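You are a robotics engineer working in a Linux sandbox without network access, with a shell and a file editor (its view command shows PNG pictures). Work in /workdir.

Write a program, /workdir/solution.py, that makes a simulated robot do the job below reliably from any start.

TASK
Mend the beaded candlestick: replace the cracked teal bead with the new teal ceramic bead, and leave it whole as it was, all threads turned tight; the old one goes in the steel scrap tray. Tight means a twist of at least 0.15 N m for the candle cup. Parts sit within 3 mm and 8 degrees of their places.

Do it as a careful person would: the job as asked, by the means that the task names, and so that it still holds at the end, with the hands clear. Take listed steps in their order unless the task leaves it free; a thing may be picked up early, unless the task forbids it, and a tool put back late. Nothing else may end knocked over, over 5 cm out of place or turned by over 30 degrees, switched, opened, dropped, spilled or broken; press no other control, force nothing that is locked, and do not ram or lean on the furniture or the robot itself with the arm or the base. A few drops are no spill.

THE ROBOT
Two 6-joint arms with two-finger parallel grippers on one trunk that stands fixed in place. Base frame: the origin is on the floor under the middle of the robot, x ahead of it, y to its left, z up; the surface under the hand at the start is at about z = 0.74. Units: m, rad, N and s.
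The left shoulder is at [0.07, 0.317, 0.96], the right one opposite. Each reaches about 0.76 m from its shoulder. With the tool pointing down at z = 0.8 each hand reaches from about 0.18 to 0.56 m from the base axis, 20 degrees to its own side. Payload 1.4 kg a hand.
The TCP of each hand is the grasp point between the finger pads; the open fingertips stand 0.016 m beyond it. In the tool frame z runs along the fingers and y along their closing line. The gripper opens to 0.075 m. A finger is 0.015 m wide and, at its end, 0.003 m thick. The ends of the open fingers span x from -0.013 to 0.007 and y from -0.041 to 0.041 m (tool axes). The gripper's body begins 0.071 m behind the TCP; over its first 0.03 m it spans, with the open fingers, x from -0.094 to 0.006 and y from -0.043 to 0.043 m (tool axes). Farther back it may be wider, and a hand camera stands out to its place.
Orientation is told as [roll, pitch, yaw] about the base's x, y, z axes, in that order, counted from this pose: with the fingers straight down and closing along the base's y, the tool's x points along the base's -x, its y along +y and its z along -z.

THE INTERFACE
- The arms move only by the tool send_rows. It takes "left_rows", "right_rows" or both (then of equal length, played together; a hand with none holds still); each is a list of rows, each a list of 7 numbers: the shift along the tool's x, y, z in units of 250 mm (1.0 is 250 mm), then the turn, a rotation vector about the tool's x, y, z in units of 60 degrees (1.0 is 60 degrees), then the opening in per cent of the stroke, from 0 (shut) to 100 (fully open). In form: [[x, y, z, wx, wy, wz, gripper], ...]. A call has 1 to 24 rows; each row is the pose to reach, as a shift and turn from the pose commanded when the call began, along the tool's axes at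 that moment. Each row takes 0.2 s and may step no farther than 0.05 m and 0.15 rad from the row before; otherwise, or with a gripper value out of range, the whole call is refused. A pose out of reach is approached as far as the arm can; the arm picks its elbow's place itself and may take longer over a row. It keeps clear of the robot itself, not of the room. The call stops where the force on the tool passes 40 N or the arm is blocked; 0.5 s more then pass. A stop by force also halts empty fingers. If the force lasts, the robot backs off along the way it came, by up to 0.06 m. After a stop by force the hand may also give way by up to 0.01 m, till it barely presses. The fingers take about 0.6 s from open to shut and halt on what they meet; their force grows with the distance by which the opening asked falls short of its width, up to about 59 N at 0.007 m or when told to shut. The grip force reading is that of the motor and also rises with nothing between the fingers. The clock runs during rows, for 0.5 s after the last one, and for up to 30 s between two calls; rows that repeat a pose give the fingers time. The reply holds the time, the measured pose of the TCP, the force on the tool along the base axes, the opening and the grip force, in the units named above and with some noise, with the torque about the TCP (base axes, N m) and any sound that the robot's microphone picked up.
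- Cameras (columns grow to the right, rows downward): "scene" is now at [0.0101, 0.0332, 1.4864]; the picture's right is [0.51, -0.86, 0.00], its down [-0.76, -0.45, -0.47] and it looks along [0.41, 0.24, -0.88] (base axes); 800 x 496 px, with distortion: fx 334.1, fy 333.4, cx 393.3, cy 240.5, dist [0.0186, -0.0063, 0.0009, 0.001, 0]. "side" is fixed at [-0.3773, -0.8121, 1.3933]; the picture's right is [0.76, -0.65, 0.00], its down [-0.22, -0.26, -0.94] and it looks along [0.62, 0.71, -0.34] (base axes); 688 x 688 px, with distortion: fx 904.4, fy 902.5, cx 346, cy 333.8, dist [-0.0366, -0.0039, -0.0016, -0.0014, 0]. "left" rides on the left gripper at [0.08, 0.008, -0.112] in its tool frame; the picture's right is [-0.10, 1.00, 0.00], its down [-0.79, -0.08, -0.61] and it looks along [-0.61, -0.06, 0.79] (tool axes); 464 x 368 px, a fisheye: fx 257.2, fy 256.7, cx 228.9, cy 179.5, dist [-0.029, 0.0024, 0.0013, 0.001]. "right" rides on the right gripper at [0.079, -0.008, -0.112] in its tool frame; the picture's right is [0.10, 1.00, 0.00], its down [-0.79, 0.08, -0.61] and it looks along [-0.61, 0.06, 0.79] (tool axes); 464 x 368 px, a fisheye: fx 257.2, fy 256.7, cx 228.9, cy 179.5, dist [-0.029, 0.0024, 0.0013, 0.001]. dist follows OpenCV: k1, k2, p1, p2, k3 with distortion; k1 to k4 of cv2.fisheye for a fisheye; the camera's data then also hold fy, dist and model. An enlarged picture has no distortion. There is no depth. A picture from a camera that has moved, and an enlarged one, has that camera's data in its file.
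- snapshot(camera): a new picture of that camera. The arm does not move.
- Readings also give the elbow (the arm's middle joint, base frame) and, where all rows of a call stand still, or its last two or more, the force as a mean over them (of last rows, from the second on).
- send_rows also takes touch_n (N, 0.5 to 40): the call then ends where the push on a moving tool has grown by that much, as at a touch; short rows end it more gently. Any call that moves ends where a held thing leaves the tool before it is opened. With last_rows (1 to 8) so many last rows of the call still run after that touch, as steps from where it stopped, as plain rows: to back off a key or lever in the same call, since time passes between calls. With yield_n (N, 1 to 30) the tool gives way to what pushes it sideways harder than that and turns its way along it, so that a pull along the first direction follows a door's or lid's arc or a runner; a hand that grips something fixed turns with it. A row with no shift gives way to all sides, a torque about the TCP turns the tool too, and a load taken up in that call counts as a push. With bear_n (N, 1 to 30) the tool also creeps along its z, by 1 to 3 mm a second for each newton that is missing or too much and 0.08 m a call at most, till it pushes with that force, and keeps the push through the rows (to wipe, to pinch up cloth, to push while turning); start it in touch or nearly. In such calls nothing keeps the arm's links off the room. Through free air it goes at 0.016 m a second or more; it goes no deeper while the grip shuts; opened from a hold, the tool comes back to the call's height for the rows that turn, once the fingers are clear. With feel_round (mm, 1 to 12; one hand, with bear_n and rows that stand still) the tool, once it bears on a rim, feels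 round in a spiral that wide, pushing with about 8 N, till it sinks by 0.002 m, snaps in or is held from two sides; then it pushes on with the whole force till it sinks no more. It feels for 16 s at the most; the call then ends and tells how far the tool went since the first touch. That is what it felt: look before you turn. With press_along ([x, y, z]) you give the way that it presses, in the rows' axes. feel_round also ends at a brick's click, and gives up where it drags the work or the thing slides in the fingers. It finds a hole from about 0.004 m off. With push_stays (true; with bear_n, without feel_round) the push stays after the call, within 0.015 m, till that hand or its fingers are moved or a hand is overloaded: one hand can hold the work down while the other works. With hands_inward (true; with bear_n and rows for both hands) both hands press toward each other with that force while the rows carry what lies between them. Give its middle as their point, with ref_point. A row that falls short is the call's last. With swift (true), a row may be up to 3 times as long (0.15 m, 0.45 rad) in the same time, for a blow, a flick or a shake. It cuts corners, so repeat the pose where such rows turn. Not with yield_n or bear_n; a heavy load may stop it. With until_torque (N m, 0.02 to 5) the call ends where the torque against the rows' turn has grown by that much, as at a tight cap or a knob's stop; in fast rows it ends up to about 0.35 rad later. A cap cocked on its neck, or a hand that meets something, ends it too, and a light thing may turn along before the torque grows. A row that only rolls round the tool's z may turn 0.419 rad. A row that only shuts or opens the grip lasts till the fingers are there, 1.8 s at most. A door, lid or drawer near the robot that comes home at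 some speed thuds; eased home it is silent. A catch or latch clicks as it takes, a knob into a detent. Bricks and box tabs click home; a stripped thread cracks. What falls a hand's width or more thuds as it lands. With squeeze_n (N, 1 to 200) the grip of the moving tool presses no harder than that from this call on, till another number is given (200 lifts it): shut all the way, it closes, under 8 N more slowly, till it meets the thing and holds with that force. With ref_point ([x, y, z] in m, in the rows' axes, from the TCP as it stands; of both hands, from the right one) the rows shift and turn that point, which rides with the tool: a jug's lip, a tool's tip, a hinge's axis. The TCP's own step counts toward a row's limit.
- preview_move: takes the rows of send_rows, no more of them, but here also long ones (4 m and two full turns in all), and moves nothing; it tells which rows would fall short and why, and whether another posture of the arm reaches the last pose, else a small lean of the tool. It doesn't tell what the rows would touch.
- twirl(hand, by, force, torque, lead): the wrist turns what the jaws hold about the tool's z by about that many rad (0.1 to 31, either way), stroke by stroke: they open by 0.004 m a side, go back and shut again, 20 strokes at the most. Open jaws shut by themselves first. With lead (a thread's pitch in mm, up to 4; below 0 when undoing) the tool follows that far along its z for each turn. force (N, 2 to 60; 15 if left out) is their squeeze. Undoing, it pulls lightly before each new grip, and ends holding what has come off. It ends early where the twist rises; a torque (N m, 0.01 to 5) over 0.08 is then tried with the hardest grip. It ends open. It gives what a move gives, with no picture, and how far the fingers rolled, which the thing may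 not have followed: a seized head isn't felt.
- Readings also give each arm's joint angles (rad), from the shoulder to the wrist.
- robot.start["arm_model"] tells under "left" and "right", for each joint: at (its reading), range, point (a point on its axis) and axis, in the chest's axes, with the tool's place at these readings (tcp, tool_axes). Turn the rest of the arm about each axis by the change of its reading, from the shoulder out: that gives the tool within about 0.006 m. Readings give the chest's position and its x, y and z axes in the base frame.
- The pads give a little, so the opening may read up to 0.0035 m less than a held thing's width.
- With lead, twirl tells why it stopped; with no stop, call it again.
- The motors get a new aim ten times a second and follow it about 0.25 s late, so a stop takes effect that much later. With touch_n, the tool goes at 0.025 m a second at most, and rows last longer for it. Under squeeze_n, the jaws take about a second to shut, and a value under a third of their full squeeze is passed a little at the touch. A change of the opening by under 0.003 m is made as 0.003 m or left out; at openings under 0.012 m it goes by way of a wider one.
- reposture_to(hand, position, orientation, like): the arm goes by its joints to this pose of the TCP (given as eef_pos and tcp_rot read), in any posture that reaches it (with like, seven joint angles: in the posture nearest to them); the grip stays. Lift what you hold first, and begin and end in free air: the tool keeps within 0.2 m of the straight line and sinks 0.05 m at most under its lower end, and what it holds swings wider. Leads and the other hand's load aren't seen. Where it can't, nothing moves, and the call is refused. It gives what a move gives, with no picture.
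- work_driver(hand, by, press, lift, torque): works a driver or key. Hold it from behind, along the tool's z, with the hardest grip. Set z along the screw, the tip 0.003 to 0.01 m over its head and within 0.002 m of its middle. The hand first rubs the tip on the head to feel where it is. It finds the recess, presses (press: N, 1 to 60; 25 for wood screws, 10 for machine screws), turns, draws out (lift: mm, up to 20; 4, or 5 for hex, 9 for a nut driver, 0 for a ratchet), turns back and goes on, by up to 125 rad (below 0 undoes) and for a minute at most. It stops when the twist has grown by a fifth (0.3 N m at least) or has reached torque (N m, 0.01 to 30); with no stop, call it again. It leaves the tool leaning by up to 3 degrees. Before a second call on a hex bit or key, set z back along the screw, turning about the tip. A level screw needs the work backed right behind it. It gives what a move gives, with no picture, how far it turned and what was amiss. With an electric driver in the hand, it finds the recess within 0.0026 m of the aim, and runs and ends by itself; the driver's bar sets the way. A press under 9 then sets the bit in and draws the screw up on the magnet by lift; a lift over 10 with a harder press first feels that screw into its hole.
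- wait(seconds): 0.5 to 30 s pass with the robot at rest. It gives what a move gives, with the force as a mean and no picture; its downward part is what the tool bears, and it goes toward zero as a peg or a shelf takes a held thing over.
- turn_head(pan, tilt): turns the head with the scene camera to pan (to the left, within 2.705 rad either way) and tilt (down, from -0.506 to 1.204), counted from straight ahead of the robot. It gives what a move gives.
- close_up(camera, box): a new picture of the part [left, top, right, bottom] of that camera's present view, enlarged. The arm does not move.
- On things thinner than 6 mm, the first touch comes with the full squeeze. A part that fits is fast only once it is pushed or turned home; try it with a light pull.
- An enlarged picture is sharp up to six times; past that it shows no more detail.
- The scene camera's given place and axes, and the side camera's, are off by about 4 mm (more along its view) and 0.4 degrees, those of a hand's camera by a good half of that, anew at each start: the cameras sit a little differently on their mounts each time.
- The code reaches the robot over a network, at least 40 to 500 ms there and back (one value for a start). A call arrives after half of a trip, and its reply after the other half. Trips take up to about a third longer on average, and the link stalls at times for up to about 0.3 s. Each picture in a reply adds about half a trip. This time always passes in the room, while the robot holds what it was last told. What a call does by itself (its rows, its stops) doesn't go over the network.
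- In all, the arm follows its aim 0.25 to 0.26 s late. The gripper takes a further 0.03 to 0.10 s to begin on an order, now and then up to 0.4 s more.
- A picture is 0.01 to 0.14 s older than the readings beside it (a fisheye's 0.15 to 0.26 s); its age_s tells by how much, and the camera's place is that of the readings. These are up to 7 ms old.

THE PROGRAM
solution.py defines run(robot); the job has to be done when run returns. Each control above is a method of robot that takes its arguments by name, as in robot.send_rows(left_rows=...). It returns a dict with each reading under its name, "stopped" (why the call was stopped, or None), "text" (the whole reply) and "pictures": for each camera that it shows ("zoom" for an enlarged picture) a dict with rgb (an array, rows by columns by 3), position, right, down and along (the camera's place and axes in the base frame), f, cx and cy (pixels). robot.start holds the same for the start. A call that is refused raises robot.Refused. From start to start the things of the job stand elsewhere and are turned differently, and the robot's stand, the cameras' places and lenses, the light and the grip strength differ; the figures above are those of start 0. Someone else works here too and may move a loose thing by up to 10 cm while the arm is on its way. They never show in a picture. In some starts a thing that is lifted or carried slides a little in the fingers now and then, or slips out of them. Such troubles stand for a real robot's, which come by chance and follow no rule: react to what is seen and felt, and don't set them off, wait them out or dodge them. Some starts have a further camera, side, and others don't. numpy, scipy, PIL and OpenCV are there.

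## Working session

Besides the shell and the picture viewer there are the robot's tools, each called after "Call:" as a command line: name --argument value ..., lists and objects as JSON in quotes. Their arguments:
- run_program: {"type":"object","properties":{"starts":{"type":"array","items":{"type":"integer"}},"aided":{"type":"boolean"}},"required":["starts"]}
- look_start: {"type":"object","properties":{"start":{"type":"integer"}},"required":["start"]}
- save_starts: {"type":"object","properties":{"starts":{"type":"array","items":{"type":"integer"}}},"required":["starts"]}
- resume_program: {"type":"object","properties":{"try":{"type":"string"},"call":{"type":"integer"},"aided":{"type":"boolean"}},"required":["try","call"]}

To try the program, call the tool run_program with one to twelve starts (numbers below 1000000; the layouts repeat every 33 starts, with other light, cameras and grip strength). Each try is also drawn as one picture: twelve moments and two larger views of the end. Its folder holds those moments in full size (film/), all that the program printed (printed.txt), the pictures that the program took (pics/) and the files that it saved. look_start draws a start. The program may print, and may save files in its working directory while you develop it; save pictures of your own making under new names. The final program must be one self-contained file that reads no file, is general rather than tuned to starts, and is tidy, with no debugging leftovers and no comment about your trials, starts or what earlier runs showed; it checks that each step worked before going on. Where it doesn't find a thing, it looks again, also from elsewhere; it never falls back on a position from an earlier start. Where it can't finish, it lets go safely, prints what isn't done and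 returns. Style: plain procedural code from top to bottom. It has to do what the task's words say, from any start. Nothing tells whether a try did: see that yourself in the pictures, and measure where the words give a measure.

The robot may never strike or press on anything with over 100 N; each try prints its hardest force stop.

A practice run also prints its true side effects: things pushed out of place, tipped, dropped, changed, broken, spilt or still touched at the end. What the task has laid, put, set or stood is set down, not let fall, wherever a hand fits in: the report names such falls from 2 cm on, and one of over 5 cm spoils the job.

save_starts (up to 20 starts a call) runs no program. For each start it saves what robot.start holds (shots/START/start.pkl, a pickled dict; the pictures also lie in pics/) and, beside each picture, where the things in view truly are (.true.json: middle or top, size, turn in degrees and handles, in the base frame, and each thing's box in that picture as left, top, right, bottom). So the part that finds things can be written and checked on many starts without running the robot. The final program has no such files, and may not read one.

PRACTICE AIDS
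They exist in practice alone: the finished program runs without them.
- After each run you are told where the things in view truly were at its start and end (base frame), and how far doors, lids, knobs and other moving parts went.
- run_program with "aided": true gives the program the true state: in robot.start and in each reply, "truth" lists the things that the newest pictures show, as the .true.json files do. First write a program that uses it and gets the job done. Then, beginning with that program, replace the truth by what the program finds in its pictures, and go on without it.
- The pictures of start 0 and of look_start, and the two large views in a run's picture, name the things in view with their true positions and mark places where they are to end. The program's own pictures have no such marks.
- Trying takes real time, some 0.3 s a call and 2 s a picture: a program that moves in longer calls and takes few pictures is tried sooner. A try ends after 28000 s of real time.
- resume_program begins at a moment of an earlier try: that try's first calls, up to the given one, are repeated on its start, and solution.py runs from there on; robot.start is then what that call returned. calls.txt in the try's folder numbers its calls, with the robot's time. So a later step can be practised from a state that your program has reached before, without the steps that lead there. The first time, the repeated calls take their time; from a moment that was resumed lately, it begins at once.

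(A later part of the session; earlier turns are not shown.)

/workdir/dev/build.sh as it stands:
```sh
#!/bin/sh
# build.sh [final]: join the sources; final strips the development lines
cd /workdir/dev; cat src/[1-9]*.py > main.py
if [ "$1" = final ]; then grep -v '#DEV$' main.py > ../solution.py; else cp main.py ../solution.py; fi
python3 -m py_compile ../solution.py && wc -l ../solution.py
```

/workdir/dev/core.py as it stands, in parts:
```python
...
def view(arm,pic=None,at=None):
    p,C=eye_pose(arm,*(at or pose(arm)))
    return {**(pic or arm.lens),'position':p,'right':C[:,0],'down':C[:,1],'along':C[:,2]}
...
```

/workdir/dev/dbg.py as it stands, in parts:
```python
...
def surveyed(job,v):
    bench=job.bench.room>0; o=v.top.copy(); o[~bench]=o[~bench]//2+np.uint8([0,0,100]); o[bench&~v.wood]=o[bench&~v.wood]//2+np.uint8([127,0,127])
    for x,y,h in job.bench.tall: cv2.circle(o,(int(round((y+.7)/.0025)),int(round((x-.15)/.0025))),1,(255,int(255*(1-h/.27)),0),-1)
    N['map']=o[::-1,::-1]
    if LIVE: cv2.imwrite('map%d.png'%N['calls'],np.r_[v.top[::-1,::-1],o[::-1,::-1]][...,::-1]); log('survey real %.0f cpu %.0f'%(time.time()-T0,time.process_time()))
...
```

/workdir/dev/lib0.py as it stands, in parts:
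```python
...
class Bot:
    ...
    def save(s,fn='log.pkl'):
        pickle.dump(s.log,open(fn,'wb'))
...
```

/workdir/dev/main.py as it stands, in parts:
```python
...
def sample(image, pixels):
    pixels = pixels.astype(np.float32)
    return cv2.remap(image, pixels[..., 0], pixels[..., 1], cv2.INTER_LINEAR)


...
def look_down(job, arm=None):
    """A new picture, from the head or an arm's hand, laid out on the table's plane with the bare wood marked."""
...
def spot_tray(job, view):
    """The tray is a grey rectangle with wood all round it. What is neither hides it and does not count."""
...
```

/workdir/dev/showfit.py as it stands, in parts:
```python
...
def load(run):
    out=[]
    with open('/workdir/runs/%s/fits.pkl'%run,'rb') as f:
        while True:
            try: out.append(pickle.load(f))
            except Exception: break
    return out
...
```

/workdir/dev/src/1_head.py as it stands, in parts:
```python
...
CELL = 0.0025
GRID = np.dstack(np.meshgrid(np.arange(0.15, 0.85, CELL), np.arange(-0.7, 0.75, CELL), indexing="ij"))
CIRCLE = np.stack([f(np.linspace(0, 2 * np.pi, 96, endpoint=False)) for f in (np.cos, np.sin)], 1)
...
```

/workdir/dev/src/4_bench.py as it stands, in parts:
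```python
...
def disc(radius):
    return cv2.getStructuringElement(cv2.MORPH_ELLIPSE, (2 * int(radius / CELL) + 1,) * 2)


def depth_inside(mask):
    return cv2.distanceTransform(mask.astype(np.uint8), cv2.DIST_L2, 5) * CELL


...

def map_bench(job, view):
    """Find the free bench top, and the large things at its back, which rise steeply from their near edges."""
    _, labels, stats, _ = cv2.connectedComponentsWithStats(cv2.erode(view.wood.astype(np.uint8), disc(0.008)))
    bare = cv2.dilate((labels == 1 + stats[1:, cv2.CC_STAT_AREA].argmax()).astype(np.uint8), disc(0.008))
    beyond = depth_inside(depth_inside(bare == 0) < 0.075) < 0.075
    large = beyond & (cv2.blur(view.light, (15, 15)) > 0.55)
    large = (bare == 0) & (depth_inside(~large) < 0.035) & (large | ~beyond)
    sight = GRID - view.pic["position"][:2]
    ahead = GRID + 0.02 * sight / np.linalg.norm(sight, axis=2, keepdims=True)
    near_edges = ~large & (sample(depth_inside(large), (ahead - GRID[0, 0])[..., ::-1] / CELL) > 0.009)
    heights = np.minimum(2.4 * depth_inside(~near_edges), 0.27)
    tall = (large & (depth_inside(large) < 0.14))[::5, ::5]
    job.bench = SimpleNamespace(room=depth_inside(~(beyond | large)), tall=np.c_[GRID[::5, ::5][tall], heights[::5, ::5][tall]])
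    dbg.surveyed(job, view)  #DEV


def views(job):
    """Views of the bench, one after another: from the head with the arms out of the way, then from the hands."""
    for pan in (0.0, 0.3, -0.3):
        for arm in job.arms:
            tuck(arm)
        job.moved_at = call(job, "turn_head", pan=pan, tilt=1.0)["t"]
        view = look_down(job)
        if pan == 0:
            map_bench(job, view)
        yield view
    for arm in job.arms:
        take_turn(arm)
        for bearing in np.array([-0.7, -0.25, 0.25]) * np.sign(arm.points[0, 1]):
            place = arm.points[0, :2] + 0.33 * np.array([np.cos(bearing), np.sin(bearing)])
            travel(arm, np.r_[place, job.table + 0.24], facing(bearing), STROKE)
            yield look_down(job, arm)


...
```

Call:
run_program --starts '[7,13,25,28]' --aided true

```text
start 7: the program ran to its end; ended at 17 s after 7 calls; force stops 0; side effects: none; picture: runs/020_start7/film.png
truly, at the start (base frame, m): candlestick foot middle [0.547, 0.19, 0.817], turned -42.0 degrees; blue ceramic bead middle [0.547, 0.19, 0.774], turned -42.0 degrees; brass spacer middle [0.547, 0.19, 0.793], turned -42.0 degrees; teal ceramic bead middle [0.385, 0.101, 0.755], turned -94.0 degrees; brass spacer middle [0.547, 0.19, 0.836], turned -42.0 degrees; red melon bead middle [0.547, 0.19, 0.853], turned -42.0 degrees; white ceramic bead middle [0.547, 0.19, 0.874], turned -42.0 degrees; candle cup middle [0.547, 0.19, 0.902], turned -42.0 degrees; cracked teal bead middle [0.547, 0.19, 0.814], turned -42.0 degrees; w scrap tray top [0.518, -0.039, 0.744], turned -35.0 degrees; steel scrap tray middle [0.518, -0.039, 0.75], turned -35.0 degrees
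truly, at the end (base frame, m): candlestick foot middle [0.547, 0.19, 0.817], turned -42.0 degrees; blue ceramic bead middle [0.547, 0.19, 0.774], turned -42.0 degrees; brass spacer middle [0.547, 0.19, 0.793], turned -42.0 degrees; teal ceramic bead middle [0.385, 0.101, 0.755], turned -94.0 degrees; brass spacer middle [0.547, 0.19, 0.836], turned -42.0 degrees; red melon bead middle [0.547, 0.19, 0.853], turned -42.0 degrees; white ceramic bead middle [0.547, 0.19, 0.874], turned -42.0 degrees; candle cup middle [0.547, 0.19, 0.902], turned -42.0 degrees; cracked teal bead middle [0.547, 0.19, 0.814], turned -42.0 degrees; w scrap tray top [0.518, -0.039, 0.744], turned -35.0 degrees
stick [5. 1.] tray [6. 0.] new [5. 1.] dict_keys([]) t 13.3
tray yaw 149.99999999999997 145.0

start 13: the program ran to its end; ended at 17 s after 7 calls; force stops 0; side effects: none; picture: runs/020_start13/film.png
truly, at the start (base frame, m): candlestick foot middle [0.542, 0.15, 0.817], turned -53.0 degrees; blue ceramic bead middle [0.542, 0.15, 0.774], turned -53.0 degrees; brass spacer middle [0.542, 0.15, 0.793], turned -53.0 degrees; teal ceramic bead middle [0.487, 0.427, 0.755], turned -25.0 degrees; brass spacer middle [0.542, 0.15, 0.836], turned -53.0 degrees; red melon bead middle [0.542, 0.15, 0.853], turned -53.0 degrees; white ceramic bead middle [0.542, 0.15, 0.874], turned -53.0 degrees; candle cup middle [0.542, 0.15, 0.902], turned -53.0 degrees; cracked teal bead middle [0.542, 0.15, 0.814], turned -53.0 degrees; w scrap tray top [0.54, -0.05, 0.744], turned -90.0 degrees; steel scrap tray middle [0.54, -0.05, 0.75], turned -90.0 degrees
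truly, at the end (base frame, m): candlestick foot middle [0.542, 0.15, 0.817], turned -53.0 degrees; blue ceramic bead middle [0.542, 0.15, 0.774], turned -53.0 degrees; brass spacer middle [0.542, 0.15, 0.793], turned -53.0 degrees; teal ceramic bead middle [0.487, 0.427, 0.755], turned -25.0 degrees; brass spacer middle [0.542, 0.15, 0.836], turned -53.0 degrees; red melon bead middle [0.542, 0.15, 0.853], turned -53.0 degrees; white ceramic bead middle [0.542, 0.15, 0.874], turned -53.0 degrees; candle cup middle [0.542, 0.15, 0.902], turned -53.0 degrees; cracked teal bead middle [0.542, 0.15, 0.814], turned -53.0 degrees; w scrap tray top [0.54, -0.05, 0.744], turned -90.0 degrees
stick [ 9. -4.] tray [ 1. -1.] new [ 7. -7.] dict_keys([]) t 13.0
tray yaw 89.99999999999999 90.0

start 25: the program ran to its end; ended at 18 s after 7 calls; force stops 0; side effects: none; picture: runs/020_start25/film.png
truly, at the start (base frame, m): candlestick foot middle [0.454, -0.085, 0.817], turned -74.0 degrees; blue ceramic bead middle [0.454, -0.085, 0.774], turned -74.0 degrees; brass spacer middle [0.454, -0.085, 0.793], turned -74.0 degrees; teal ceramic bead middle [0.529, 0.11, 0.755], turned 150.0 degrees; brass spacer middle [0.454, -0.085, 0.836], turned -74.0 degrees; red melon bead middle [0.454, -0.085, 0.853], turned -74.0 degrees; white ceramic bead middle [0.454, -0.085, 0.874], turned -74.0 degrees; candle cup middle [0.454, -0.085, 0.902], turned -74.0 degrees; cracked teal bead middle [0.454, -0.085, 0.814], turned -74.0 degrees; w scrap tray top [0.311, -0.311, 0.744], turned -135.0 degrees; steel scrap tray middle [0.311, -0.311, 0.75], turned -135.0 degrees; leaflet middle [0.665, -0.297, 0.873], turned -145.0 degrees
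truly, at the end (base frame, m): candlestick foot middle [0.454, -0.085, 0.817], turned -74.0 degrees; blue ceramic bead middle [0.454, -0.085, 0.774], turned -74.0 degrees; brass spacer middle [0.454, -0.085, 0.793], turned -74.0 degrees; teal ceramic bead middle [0.529, 0.11, 0.755], turned 150.0 degrees; brass spacer middle [0.454, -0.085, 0.836], turned -74.0 degrees; red melon bead middle [0.454, -0.085, 0.853], turned -74.0 degrees; white ceramic bead middle [0.454, -0.085, 0.874], turned -74.0 degrees; candle cup middle [0.454, -0.085, 0.902], turned -74.0 degrees; cracked teal bead middle [0.454, -0.085, 0.814], turned -74.0 degrees; w scrap tray top [0.311, -0.311, 0.744], turned -135.0 degrees; steel scrap tray middle [0.311, -0.311, 0.75], turned -135.0 degrees; pack of steel rods middle [0.456, -0.711, 0.77], turned -132.0 degrees
stick [-1. -3.] tray [-1. -0.] new [-3. -4.] dict_keys([]) t 13.3
tray yaw 50.0 45.0

start 28: the program ran to its end; ended at 13 s after 6 calls; force stops 0; side effects: none; picture: runs/020_start28/film.png
truly, at the start (base frame, m): candlestick foot middle [0.472, 0.232, 0.817], turned -97.0 degrees; blue ceramic bead middle [0.472, 0.232, 0.774], turned -97.0 degrees; brass spacer middle [0.472, 0.232, 0.793], turned -97.0 degrees; teal ceramic bead middle [0.581, 0.131, 0.755], turned 127.0 degrees; brass spacer middle [0.472, 0.232, 0.836], turned -97.0 degrees; red melon bead middle [0.472, 0.232, 0.853], turned -97.0 degrees; white ceramic bead middle [0.472, 0.232, 0.874], turned -97.0 degrees; candle cup middle [0.472, 0.232, 0.902], turned -97.0 degrees; cracked teal bead middle [0.472, 0.232, 0.814], turned -97.0 degrees; w scrap tray top [0.59, -0.05, 0.744], turned -90.0 degrees; steel scrap tray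 middle [0.59, -0.05, 0.75], turned -90.0 degrees
truly, at the end (base frame, m): candlestick foot middle [0.472, 0.232, 0.817], turned -97.0 degrees; blue ceramic bead middle [0.472, 0.232, 0.774], turned -97.0 degrees; brass spacer middle [0.472, 0.232, 0.793], turned -97.0 degrees; teal ceramic bead middle [0.581, 0.131, 0.755], turned 127.0 degrees; brass spacer middle [0.472, 0.232, 0.836], turned -97.0 degrees; red melon bead middle [0.472, 0.232, 0.853], turned -97.0 degrees; white ceramic bead middle [0.472, 0.232, 0.874], turned -97.0 degrees; candle cup middle [0.472, 0.232, 0.902], turned -97.0 degrees; cracked teal bead middle [0.472, 0.232, 0.814], turned -97.0 degrees; w scrap tray top [0.59, -0.05, 0.744], turned -90.0 degrees
stick [-6.  3.] tray [-10.   6.] new [-10.   3.] dict_keys([]) t 9.9
tray yaw 89.99999999999999 90.0
```

```bash
cd /workdir; cat dev/mont.py; ls runs/020_start25; for s in 7 13 25 28; do grep -a -v '    #' runs/020_start$s/log.txt | grep -av TRUE; done; python3 dev/mont.py 2 1160 runs/020_start{7,13,25,28}/map*.png
```

```text
import sys
from PIL import Image, ImageDraw
def mont(files,out,cols=3,w=None):
    ims=[Image.open(f).convert('RGB') for f in files]
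    if w: ims=[i.resize((w,int(i.height*w/i.width)),Image.LANCZOS) for i in ims]
    W=max(i.width for i in ims);H=max(i.height for i in ims)
    rows=(len(ims)+cols-1)//cols
    m=Image.new('RGB',(W*min(cols,len(ims)),H*rows))
    for k,(i,f) in enumerate(zip(ims,files)):
        d=ImageDraw.Draw(i); d.rectangle([0,0,130,12],fill='black'); d.text((2,0),f.split('/')[-1],fill='yellow')
        m.paste(i,((k%cols)*W,(k//cols)*H))
    m.save(out)
if __name__=='__main__':
    mont(sys.argv[3:],'/workdir/dev/m.png',int(sys.argv[1]),int(sys.argv[2]) or None)
calls.txt
film
film.png
fits.pkl
log.txt
map5.png
pics
printed.txt
solution.py
survey real 8 cpu 1
spot stick [551.9 191.  743.8] 0.55 0.69 4
spot tray [523.8 -38.9 740. ] 150.0 0.97
   rests new [ 0. -0.  1.] s0.77 h0.50 | [ 1.    0.01 -0.09] s0.51 h0.00 | [ 0.88  0.47 -0.08] s0.46 h0.00 | [-0.52  0.86  0.02] s0.40 h0.00 || up s0.77 h0.50
   is new score 0.77 colour 0.98
spot new [390. 103. 740.] 2 [389.7 102.  740.4]
survey real 8 cpu 1
spot stick [550.6 145.5 736.2] 0.52 0.70 4
spot tray [540.9 -51.1 740. ] 90.0 0.98
   rests new [-0. -0.  1.] s0.73 h0.50 | [ 0.86  0.51 -0.07] s0.64 h0.00 | [ 0.54  0.84 -0.07] s0.61 h0.00 | [ 0.01  1.   -0.1 ] s0.50 h0.00 || up s0.73 h0.50
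   is new score 0.73 colour 1.00
spot new [495. 421. 740.] 2 [494.5 420.  739.6]
survey real 9 cpu 0
spot stick [453.3 -88.5 736.5] 0.60 0.71 3
spot tray [ 309.7 -311.5  740. ] 50.0 0.98
   rests new [-0. -0.  1.] s0.71 h0.50 | [ 0.99 -0.01 -0.14] s0.60 h0.00 | [ 0.87  0.48 -0.13] s0.55 h0.00 | [-0.88  0.46  0.12] s0.51 h0.03 || up s0.71 h0.50
   is new score 0.71 colour 0.98
spot new [527. 105. 740.] 2 [526.5 105.6 739.3]
survey real 8 cpu 0
spot stick [465.8 235.1 736.1] 0.56 0.71 2
spot tray [579.8 -43.8 740. ] 90.0 0.98
   rests new [-0. -0.  1.] s0.75 h0.50 | [ 1.   -0.01 -0.06] s0.62 h0.00 | [ 0.87  0.48 -0.09] s0.62 h0.00 | [-0.87  0.49  0.08] s0.54 h0.00 || up s0.75 h0.50
   is new score 0.75 colour 0.99
spot new [573. 135. 740.] 2 [571.4 134.1 739.6]
```

View /workdir/dev/m.png

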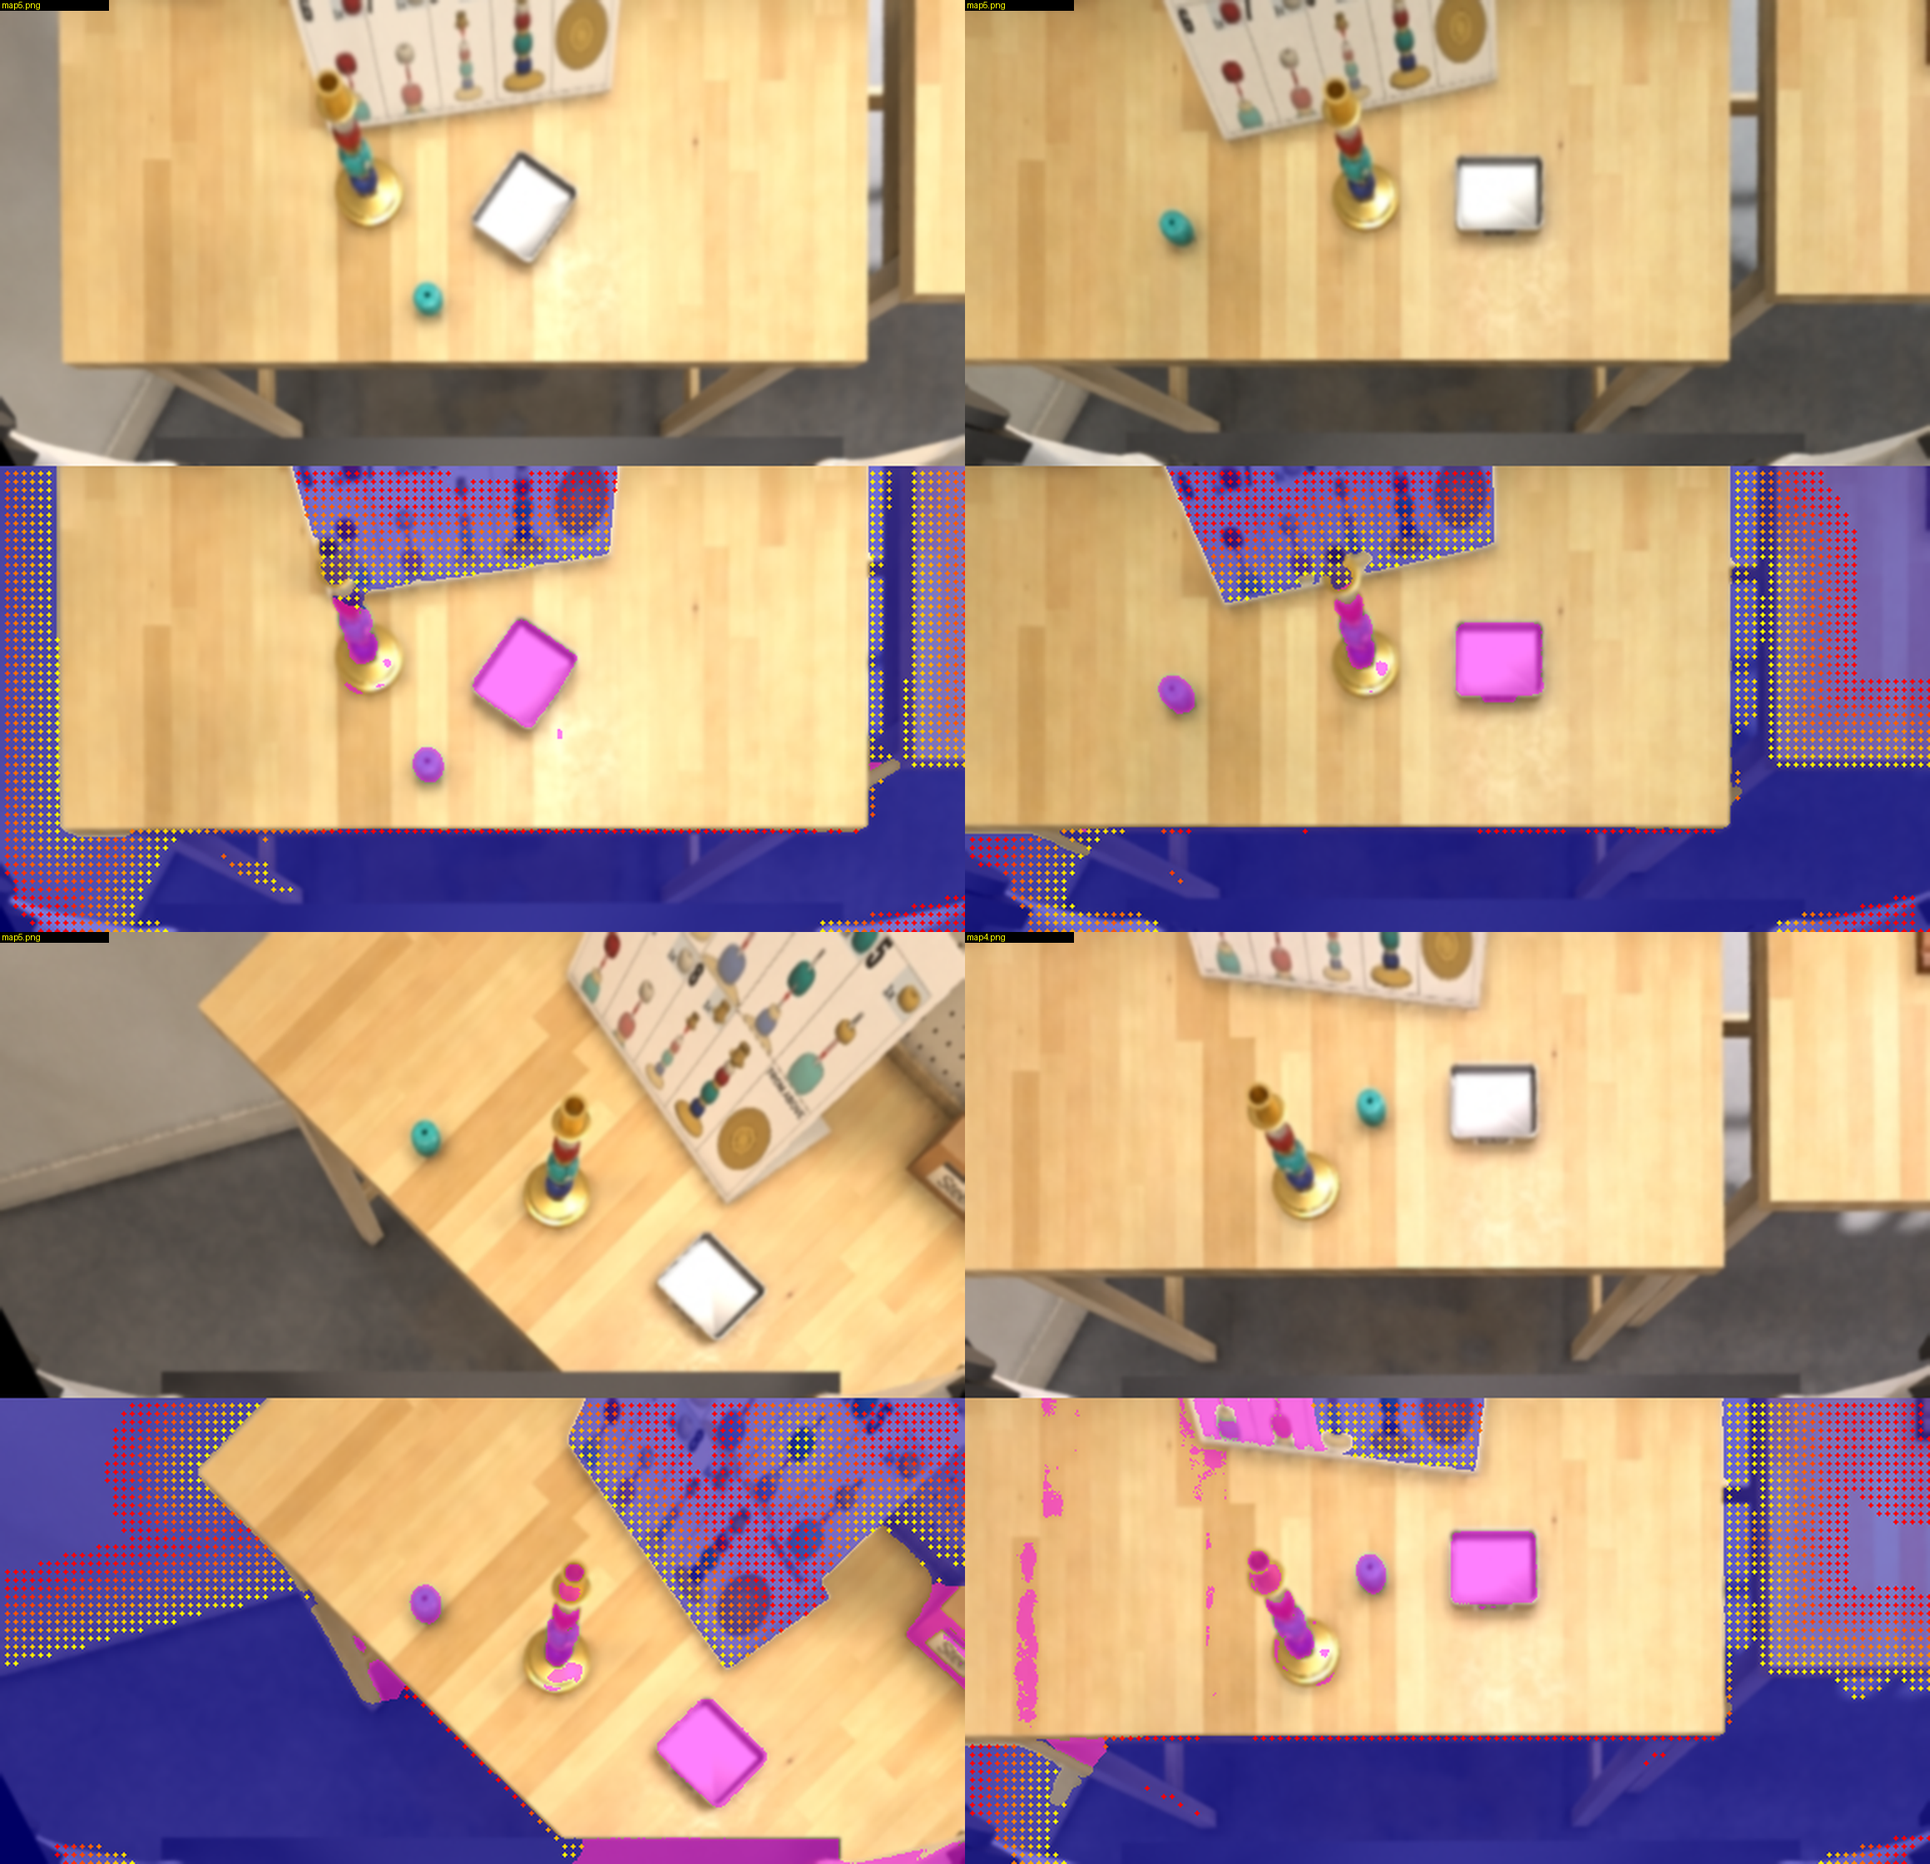

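```bash
cd /workdir; cat dev/showfit.py; ls runs/020_start25/pics; cat runs/020_start25/pics/*scene.json | head -40; python3 - <<'EOF'
import re
p='/workdir/dev/src/4_bench.py'
s=open(p).read()
a=s.index('def map_bench'); b=s.index('def views')
s=s[:a]+'''def map_bench(job, view):
    """Find the bench top, and the large things on it, which rise steeply from their near edges."""
    _, labels, stats, _ = cv2.connectedComponentsWithStats(cv2.erode(view.wood.astype(np.uint8), disc(0.008)))
    bare = cv2.dilate((labels == 1 + stats[1:, cv2.CC_STAT_AREA].argmax()).astype(np.uint8), disc(0.008))
    hull = cv2.convexHull(cv2.findNonZero(np.uint8(depth_inside(bare) > 0.03)))
    bench = depth_inside(cv2.fillConvexPoly(np.ones_like(bare), hull, 0)) < 0.03
    cores = bench & (depth_inside(bare == 0) > 0.075)
    large = (bare == 0) & (depth_inside(~cores) < 0.11)
    sight = GRID - view.pic["position"][:2]
    ahead = GRID + 0.02 * sight / np.linalg.norm(sight, axis=2, keepdims=True)
    near_edges = ~large & (sample(depth_inside(large), (ahead - GRID[0, 0])[..., ::-1] / CELL) > 0.009)
    columns = np.dstack([GRID, np.minimum(2.4 * depth_inside(~near_edges), 0.27)])
    tall = bench & large & (depth_inside(large) < 0.14)
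    job.bench = SimpleNamespace(room=depth_inside(bench & ~large), tall=columns[::5, ::5][tall[::5, ::5]])
    dbg.surveyed(job, view)  #DEV


'''+s[b:]
open(p,'w').write(s)
p='/workdir/dev/src/1_head.py'
s=open(p).read()
s=s.replace('np.arange(0.15, 0.85, CELL)','np.arange(0.15, 0.92, CELL)')
open(p,'w').write(s)
EOF
sh dev/build.sh
```

```text
"""showfit.py run:call[:k] ... -> dev/m.png with guess (red) and result (green) outlines"""
import sys,pickle,cv2,numpy as np
sys.path.insert(0,'/workdir/dev')
import main as M
from PIL import Image
def load(run):
    out=[]
    with open('/workdir/runs/%s/fits.pkl'%run,'rb') as f:
        while True:
            try: out.append(pickle.load(f))
            except Exception: break
    return out
def pic_of(run,rec):
    import glob
    calls=[l.split() for l in open('/workdir/runs/%s/calls.txt'%run) if l[0].isdigit()]
    k=sum(c[3] in('close_up','snapshot') for c in calls[:rec['call']])
    c=sorted([f for f in glob.glob('/workdir/runs/%s/pics/*.png'%run) if '/000_' not in f],key=lambda f:int(f.split('/')[-1].split('_')[0]))[k-1:]
    p=dict(rec['pic']); p['rgb']=np.array(Image.open(c[0]).convert('RGB')); return p
if __name__=='__main__':
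    tiles=[]; cache={}
    for a in sys.argv[1:]:
        run,call=a.split(':')[:2]; call=int(call)
        recs=[r for r in cache.setdefault(run,None) or load(run) if r['call']==call]
        if not recs: print('none',a); continue
        p=pic_of(run,recs[0]); im=p['rgb'].copy()
        for r in recs:
            o,_=M.outline(p,r['shape'],r['guess'],r['guess_axes'])
            for u,v in M.project(p,o+r['guess'])[::2]: cv2.circle(im,(int(u),int(v)),0,(255,0,0),-1)
            for (u,v),w in zip(r['pixels'],r['worth']): cv2.circle(im,(int(u),int(v)),1,(0,255,0) if w>0.4 else (255,0,255),-1)
        im=cv2.resize(im,(464,464)); cv2.putText(im,a+' '+' '.join('%.2f'%r['score'] for r in recs),(4,14),0,0.45,(255,255,0),1); tiles.append(im)
    n=min(4,len(tiles)); tiles+=[np.zeros_like(tiles[0])]*(-len(tiles)%n)
    Image.fromarray(np.vstack([np.hstack(tiles[i:i+n]) for i in range(0,len(tiles),n)])).save('/workdir/dev/m.png')
000_left.json
000_left.png
000_right.json
000_right.png
000_scene.json
000_scene.png
000_side.json
000_side.png
007_scene.json
007_scene.png
008_zoom.json
008_zoom.png
009_zoom.json
009_zoom.png
{"position": [0.0172, -0.027, 1.49], "right": [-0.3934, -0.9194, 0.0], "down": [-0.7857, 0.3362, -0.5192], "along": [0.4773, -0.2043, -0.8546], "f": 403.4, "cx": 393.3, "cy": 240.5, "fy": 402.6, "dist": [0.0186, -0.0063, 0.0009, 0.001, 0], "model": "radial", "age_s": 0.025}{"position": [0.0244, -0.0, 1.4918], "right": [-0.0004, -1.0, 0.0], "down": [-0.8413, 0.0003, -0.5405], "along": [0.5405, -0.0002, -0.8413], "f": 403.4, "cx": 393.3, "cy": 240.5, "fy": 402.6, "dist": [0.0186, -0.0063, 0.0009, 0.001, 0], "model": "radial", "age_s": 0.044}1560 ../solution.py
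```

```bash
cd /workdir/dev; cat > t_survey.py <<'EOF'
import sys,glob,json,types,numpy as np,cv2
sys.path.insert(0,'/workdir/dev')
import main as M, dbg
from PIL import Image
def first_pic(run):
    f=sorted([f for f in glob.glob(run+'/pics/*_scene.png') if '/000_' not in f])[0]
    p=json.load(open(f[:-3]+'json')); p={k:(np.array(v) if k in('position','right','down','along') else v) for k,v in p.items()}
    p['rgb']=np.array(Image.open(f).convert('RGB')); return p
runs=sys.argv[1:]
tiles=[]
for run in runs:
    p=first_pic(run)
    job=types.SimpleNamespace(table=.74,moved_at=0,now={'t':9})
    M.call=lambda job,c,**k:{'pictures':{'scene':p}}
    v=M.look_down(job); M.map_bench(job,v); M.spot_tray(job,v)
    o=np.ascontiguousarray(dbg.N['map']); cv2.putText(o,run.split('/')[-1],(5,300),0,.6,(255,255,255),1); tiles.append(cv2.resize(o,None,fx=.8,fy=.8,interpolation=cv2.INTER_AREA))
n=4; tiles+=[np.zeros_like(tiles[0])]*(-len(tiles)%n)
Image.fromarray(np.vstack([np.hstack(tiles[i:i+n]) for i in range(0,len(tiles),n)])).save('/workdir/dev/m.png')
EOF
python3 t_survey.py ../runs/016_start{0,1,16,23} ../runs/018_start*
```

```text
spot tray [436.2 -46.2 740. ] 90.0 1.00
spot tray [494.6  -4.9 740. ] 90.0 1.00
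spot tray [ 283.  -340.7  740. ] 50.0 0.93
spot tray [633.4 211.7 740. ] 80.0 0.94
spot tray [543.3 -51.1 740. ] 90.0 0.98
spot tray [ 531.1 -102.2  740. ] 90.0 1.00
spot tray [ 309.7 -311.5  740. ] 50.0 0.98
spot tray [ 550.6 -194.7  740. ] 90.0 0.99
spot tray [579.8 -43.8 740. ] 90.0 0.98
spot tray [443.5 -90.  740. ] 90.0 1.00Traceback (most recent call last):
  File "/workdir/dev/t_survey.py", line 12, in <module>
    p=first_pic(run)
  File "/workdir/dev/t_survey.py", line 6, in first_pic
    f=sorted([f for f in glob.glob(run+'/pics/*_scene.png') if '/000_' not in f])[0]
      ~~~~~~~~~~~~~~~~~~~~~~~~~~~~~~~~~~~~~~~~~~~~~~~~~~~~~~~~~~~~~~~~~~~~~~~~~~~^^^
IndexError: list index out of range
```

View /workdir/dev/m.png

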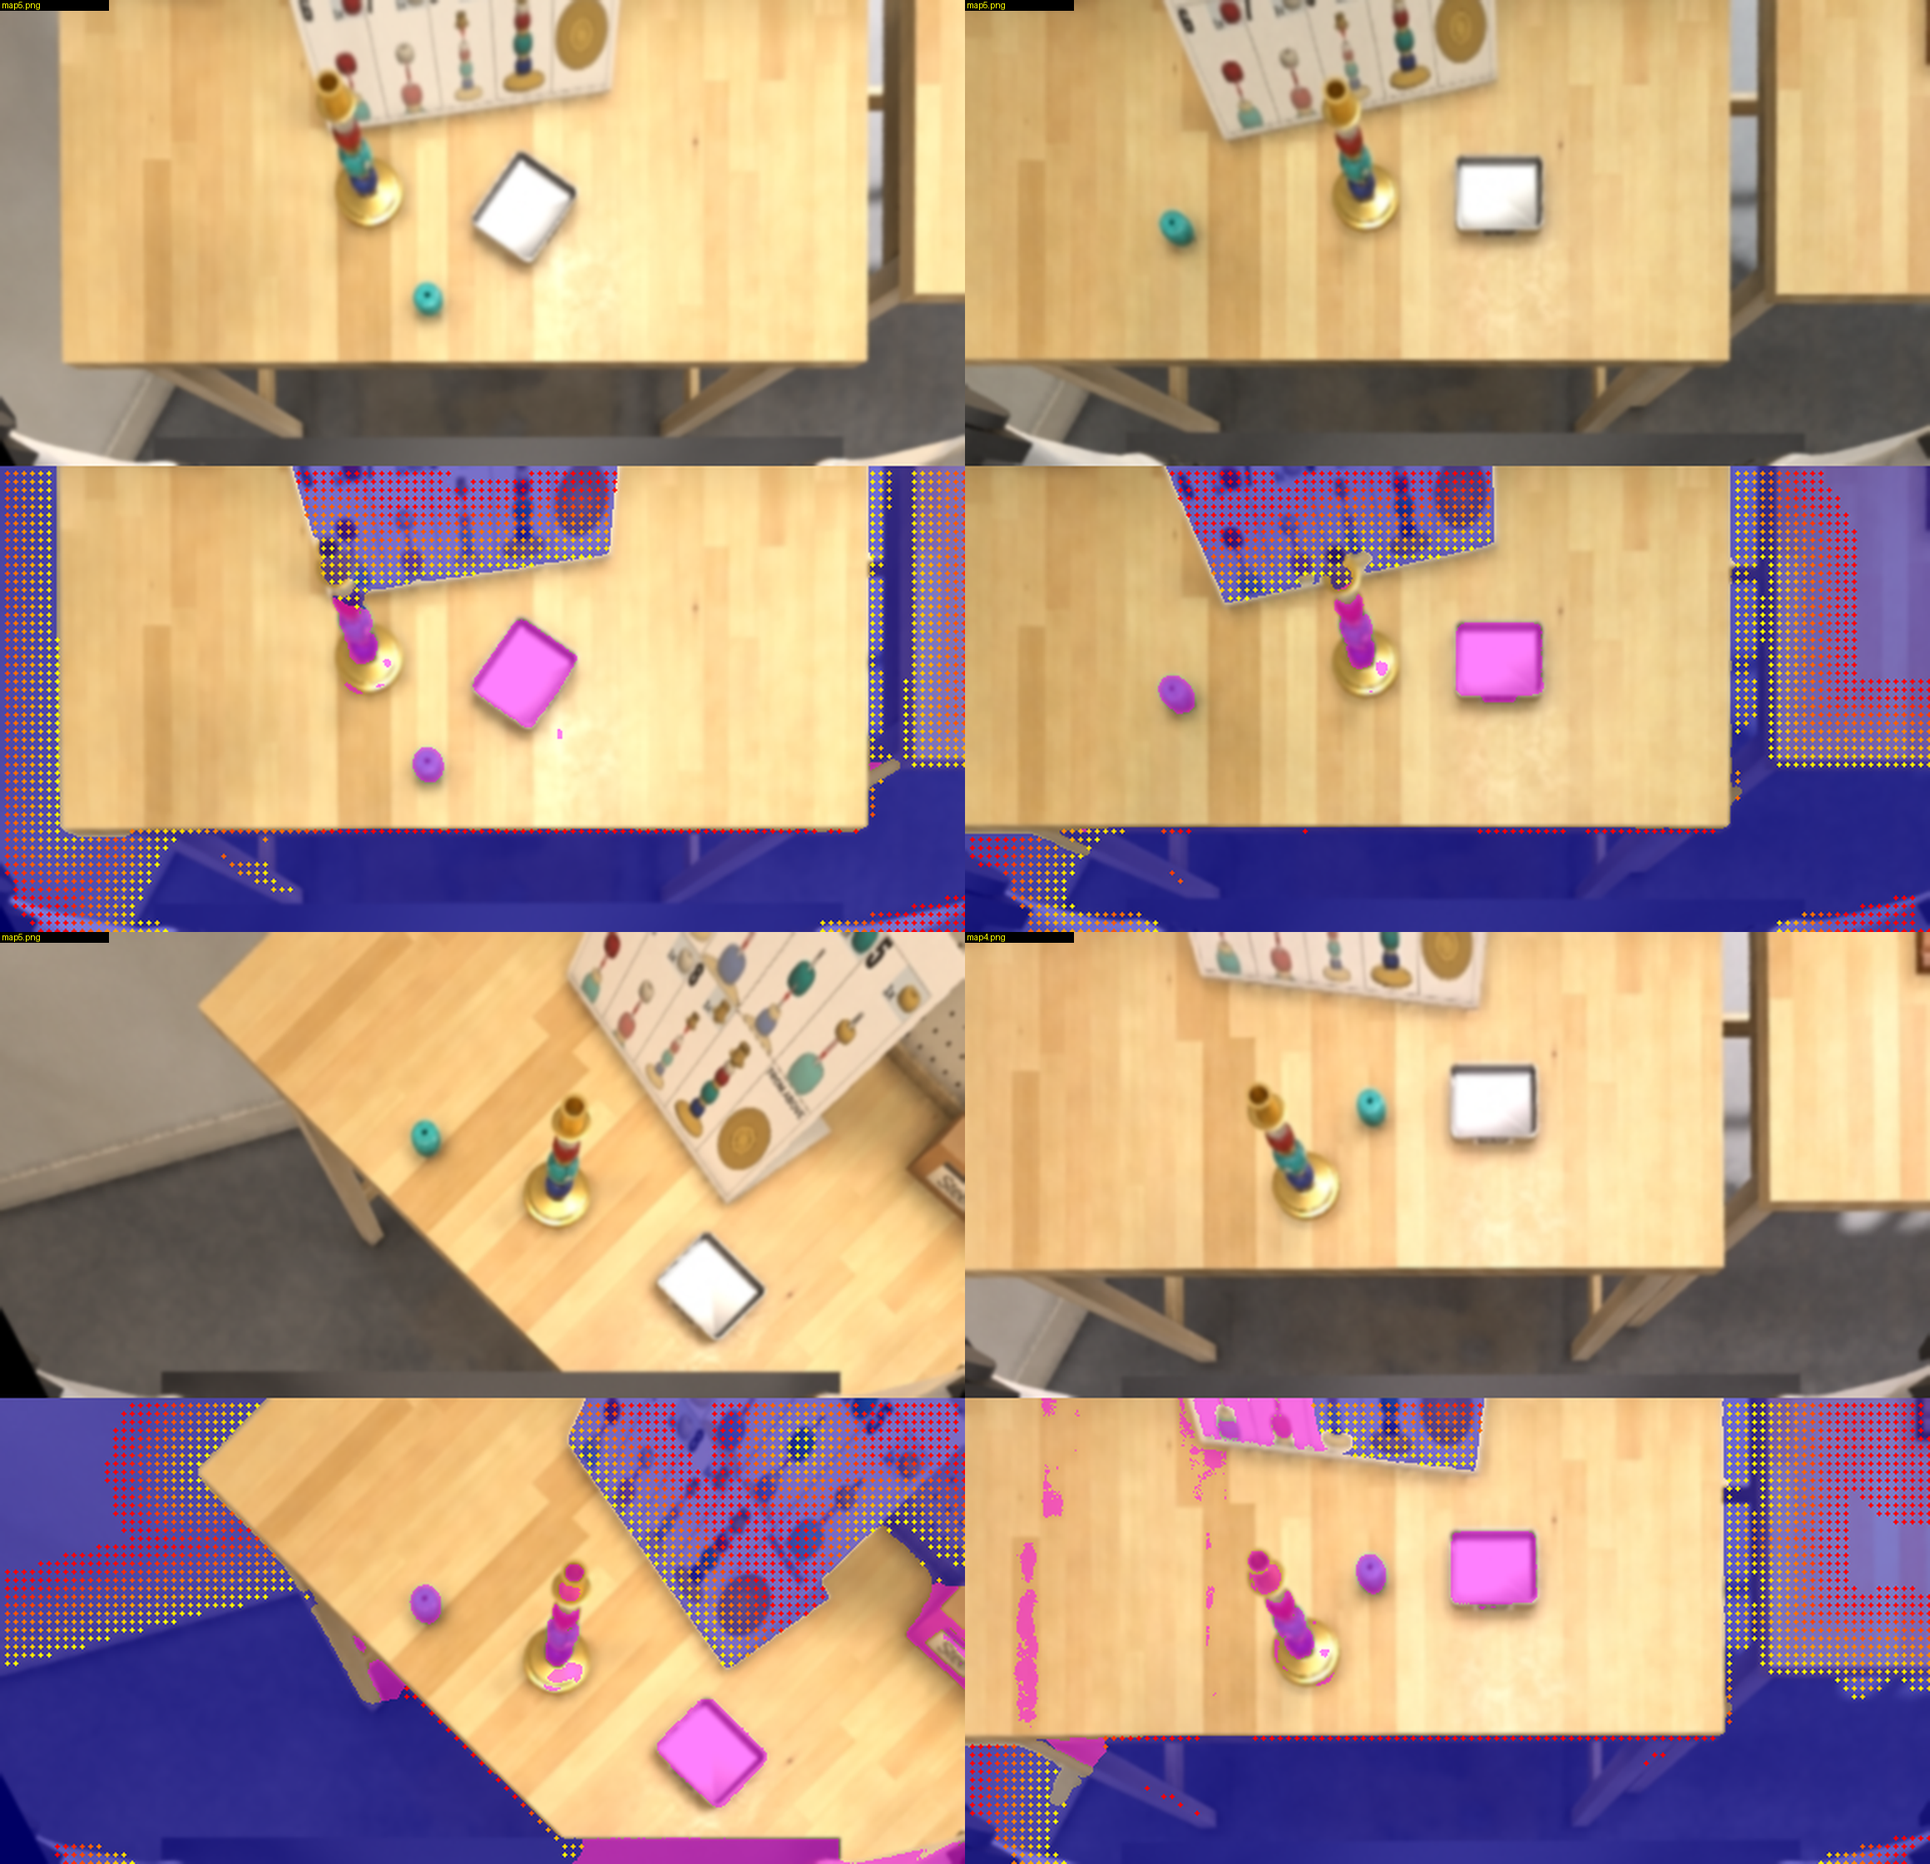

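```bash
cd /workdir/dev; python3 t_survey.py ../runs/016_start{0,1,16,23} ../runs/018_start{13,2,25,27,28,3,4,5,6,7,9} | tail -5
```

```text
spot tray [446. -56. 740.] 90.0 0.99
spot tray [587.1 -48.7 740. ] 90.0 0.97
spot tray [ 441.1 -150.9  740. ] 90.0 1.00
spot tray [523.8 -38.9 740. ] 150.0 0.97
spot tray [ 489.8 -197.1  740. ] 90.0 1.00
```

View /workdir/dev/m.png

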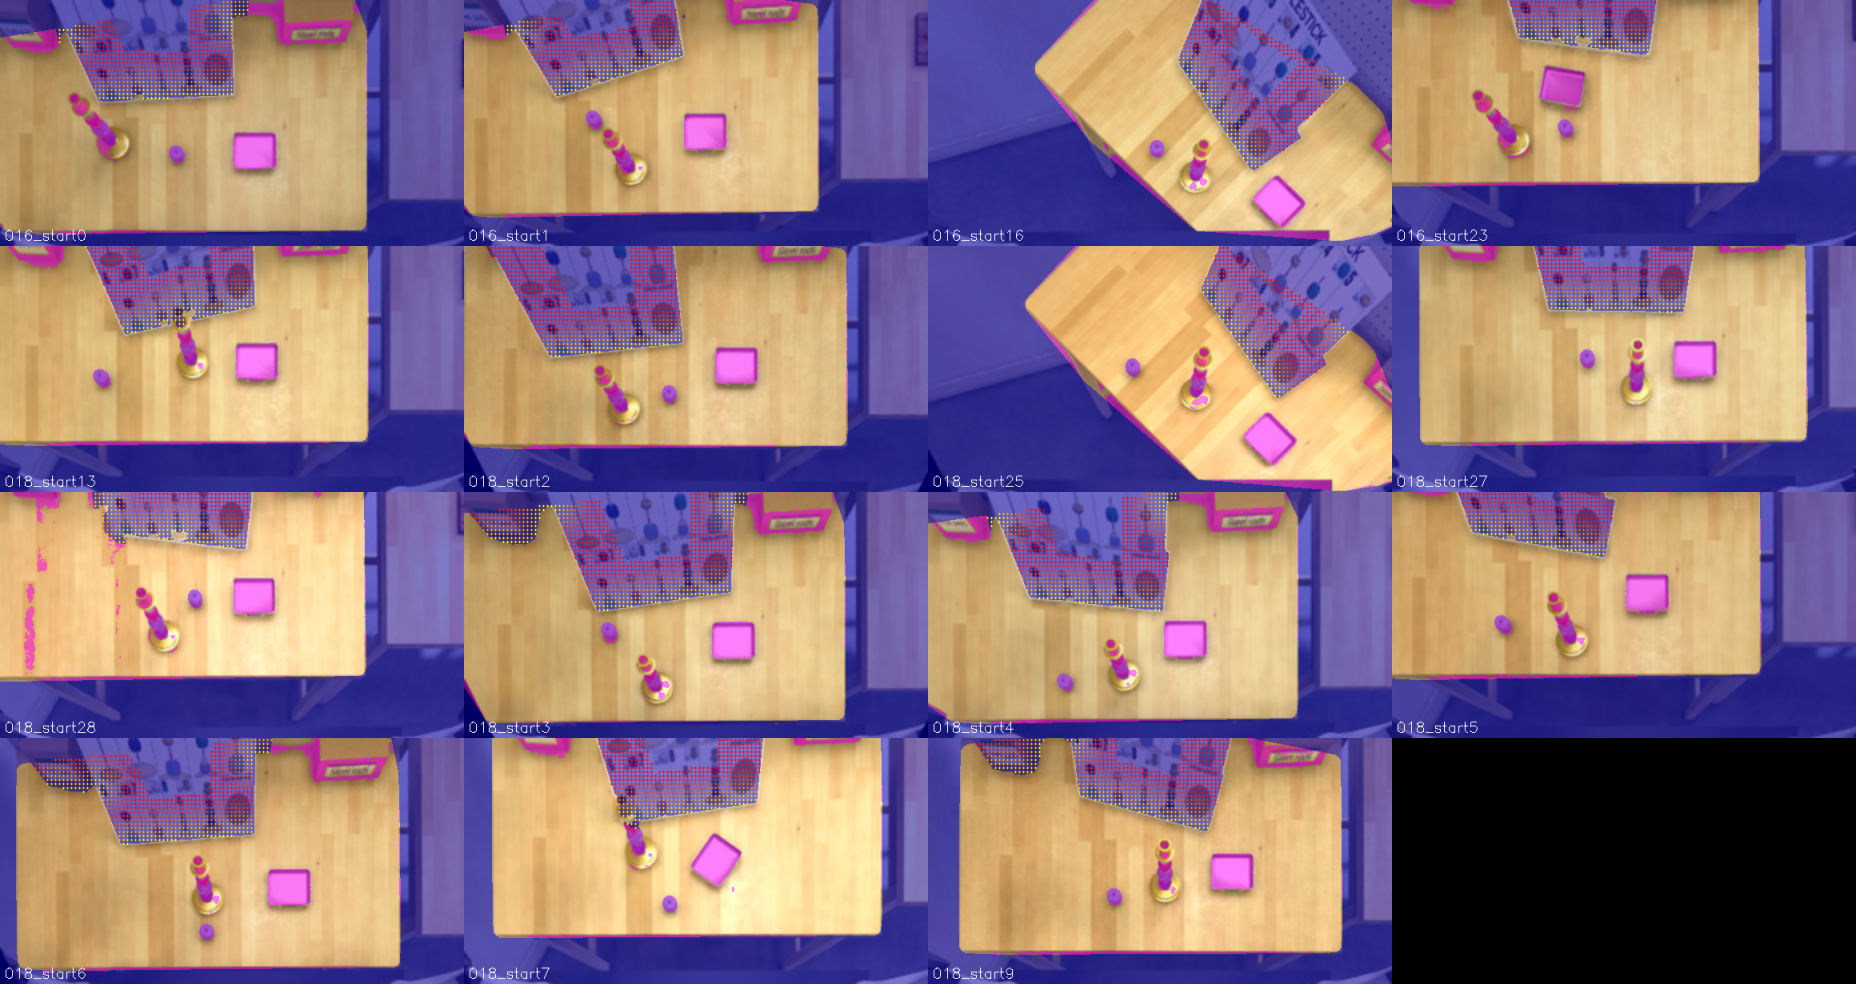

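```bash
cd /workdir; cp -r dev/src dev/src_v3; sh dev/build.sh
```

```text
1560 ../solution.py
```

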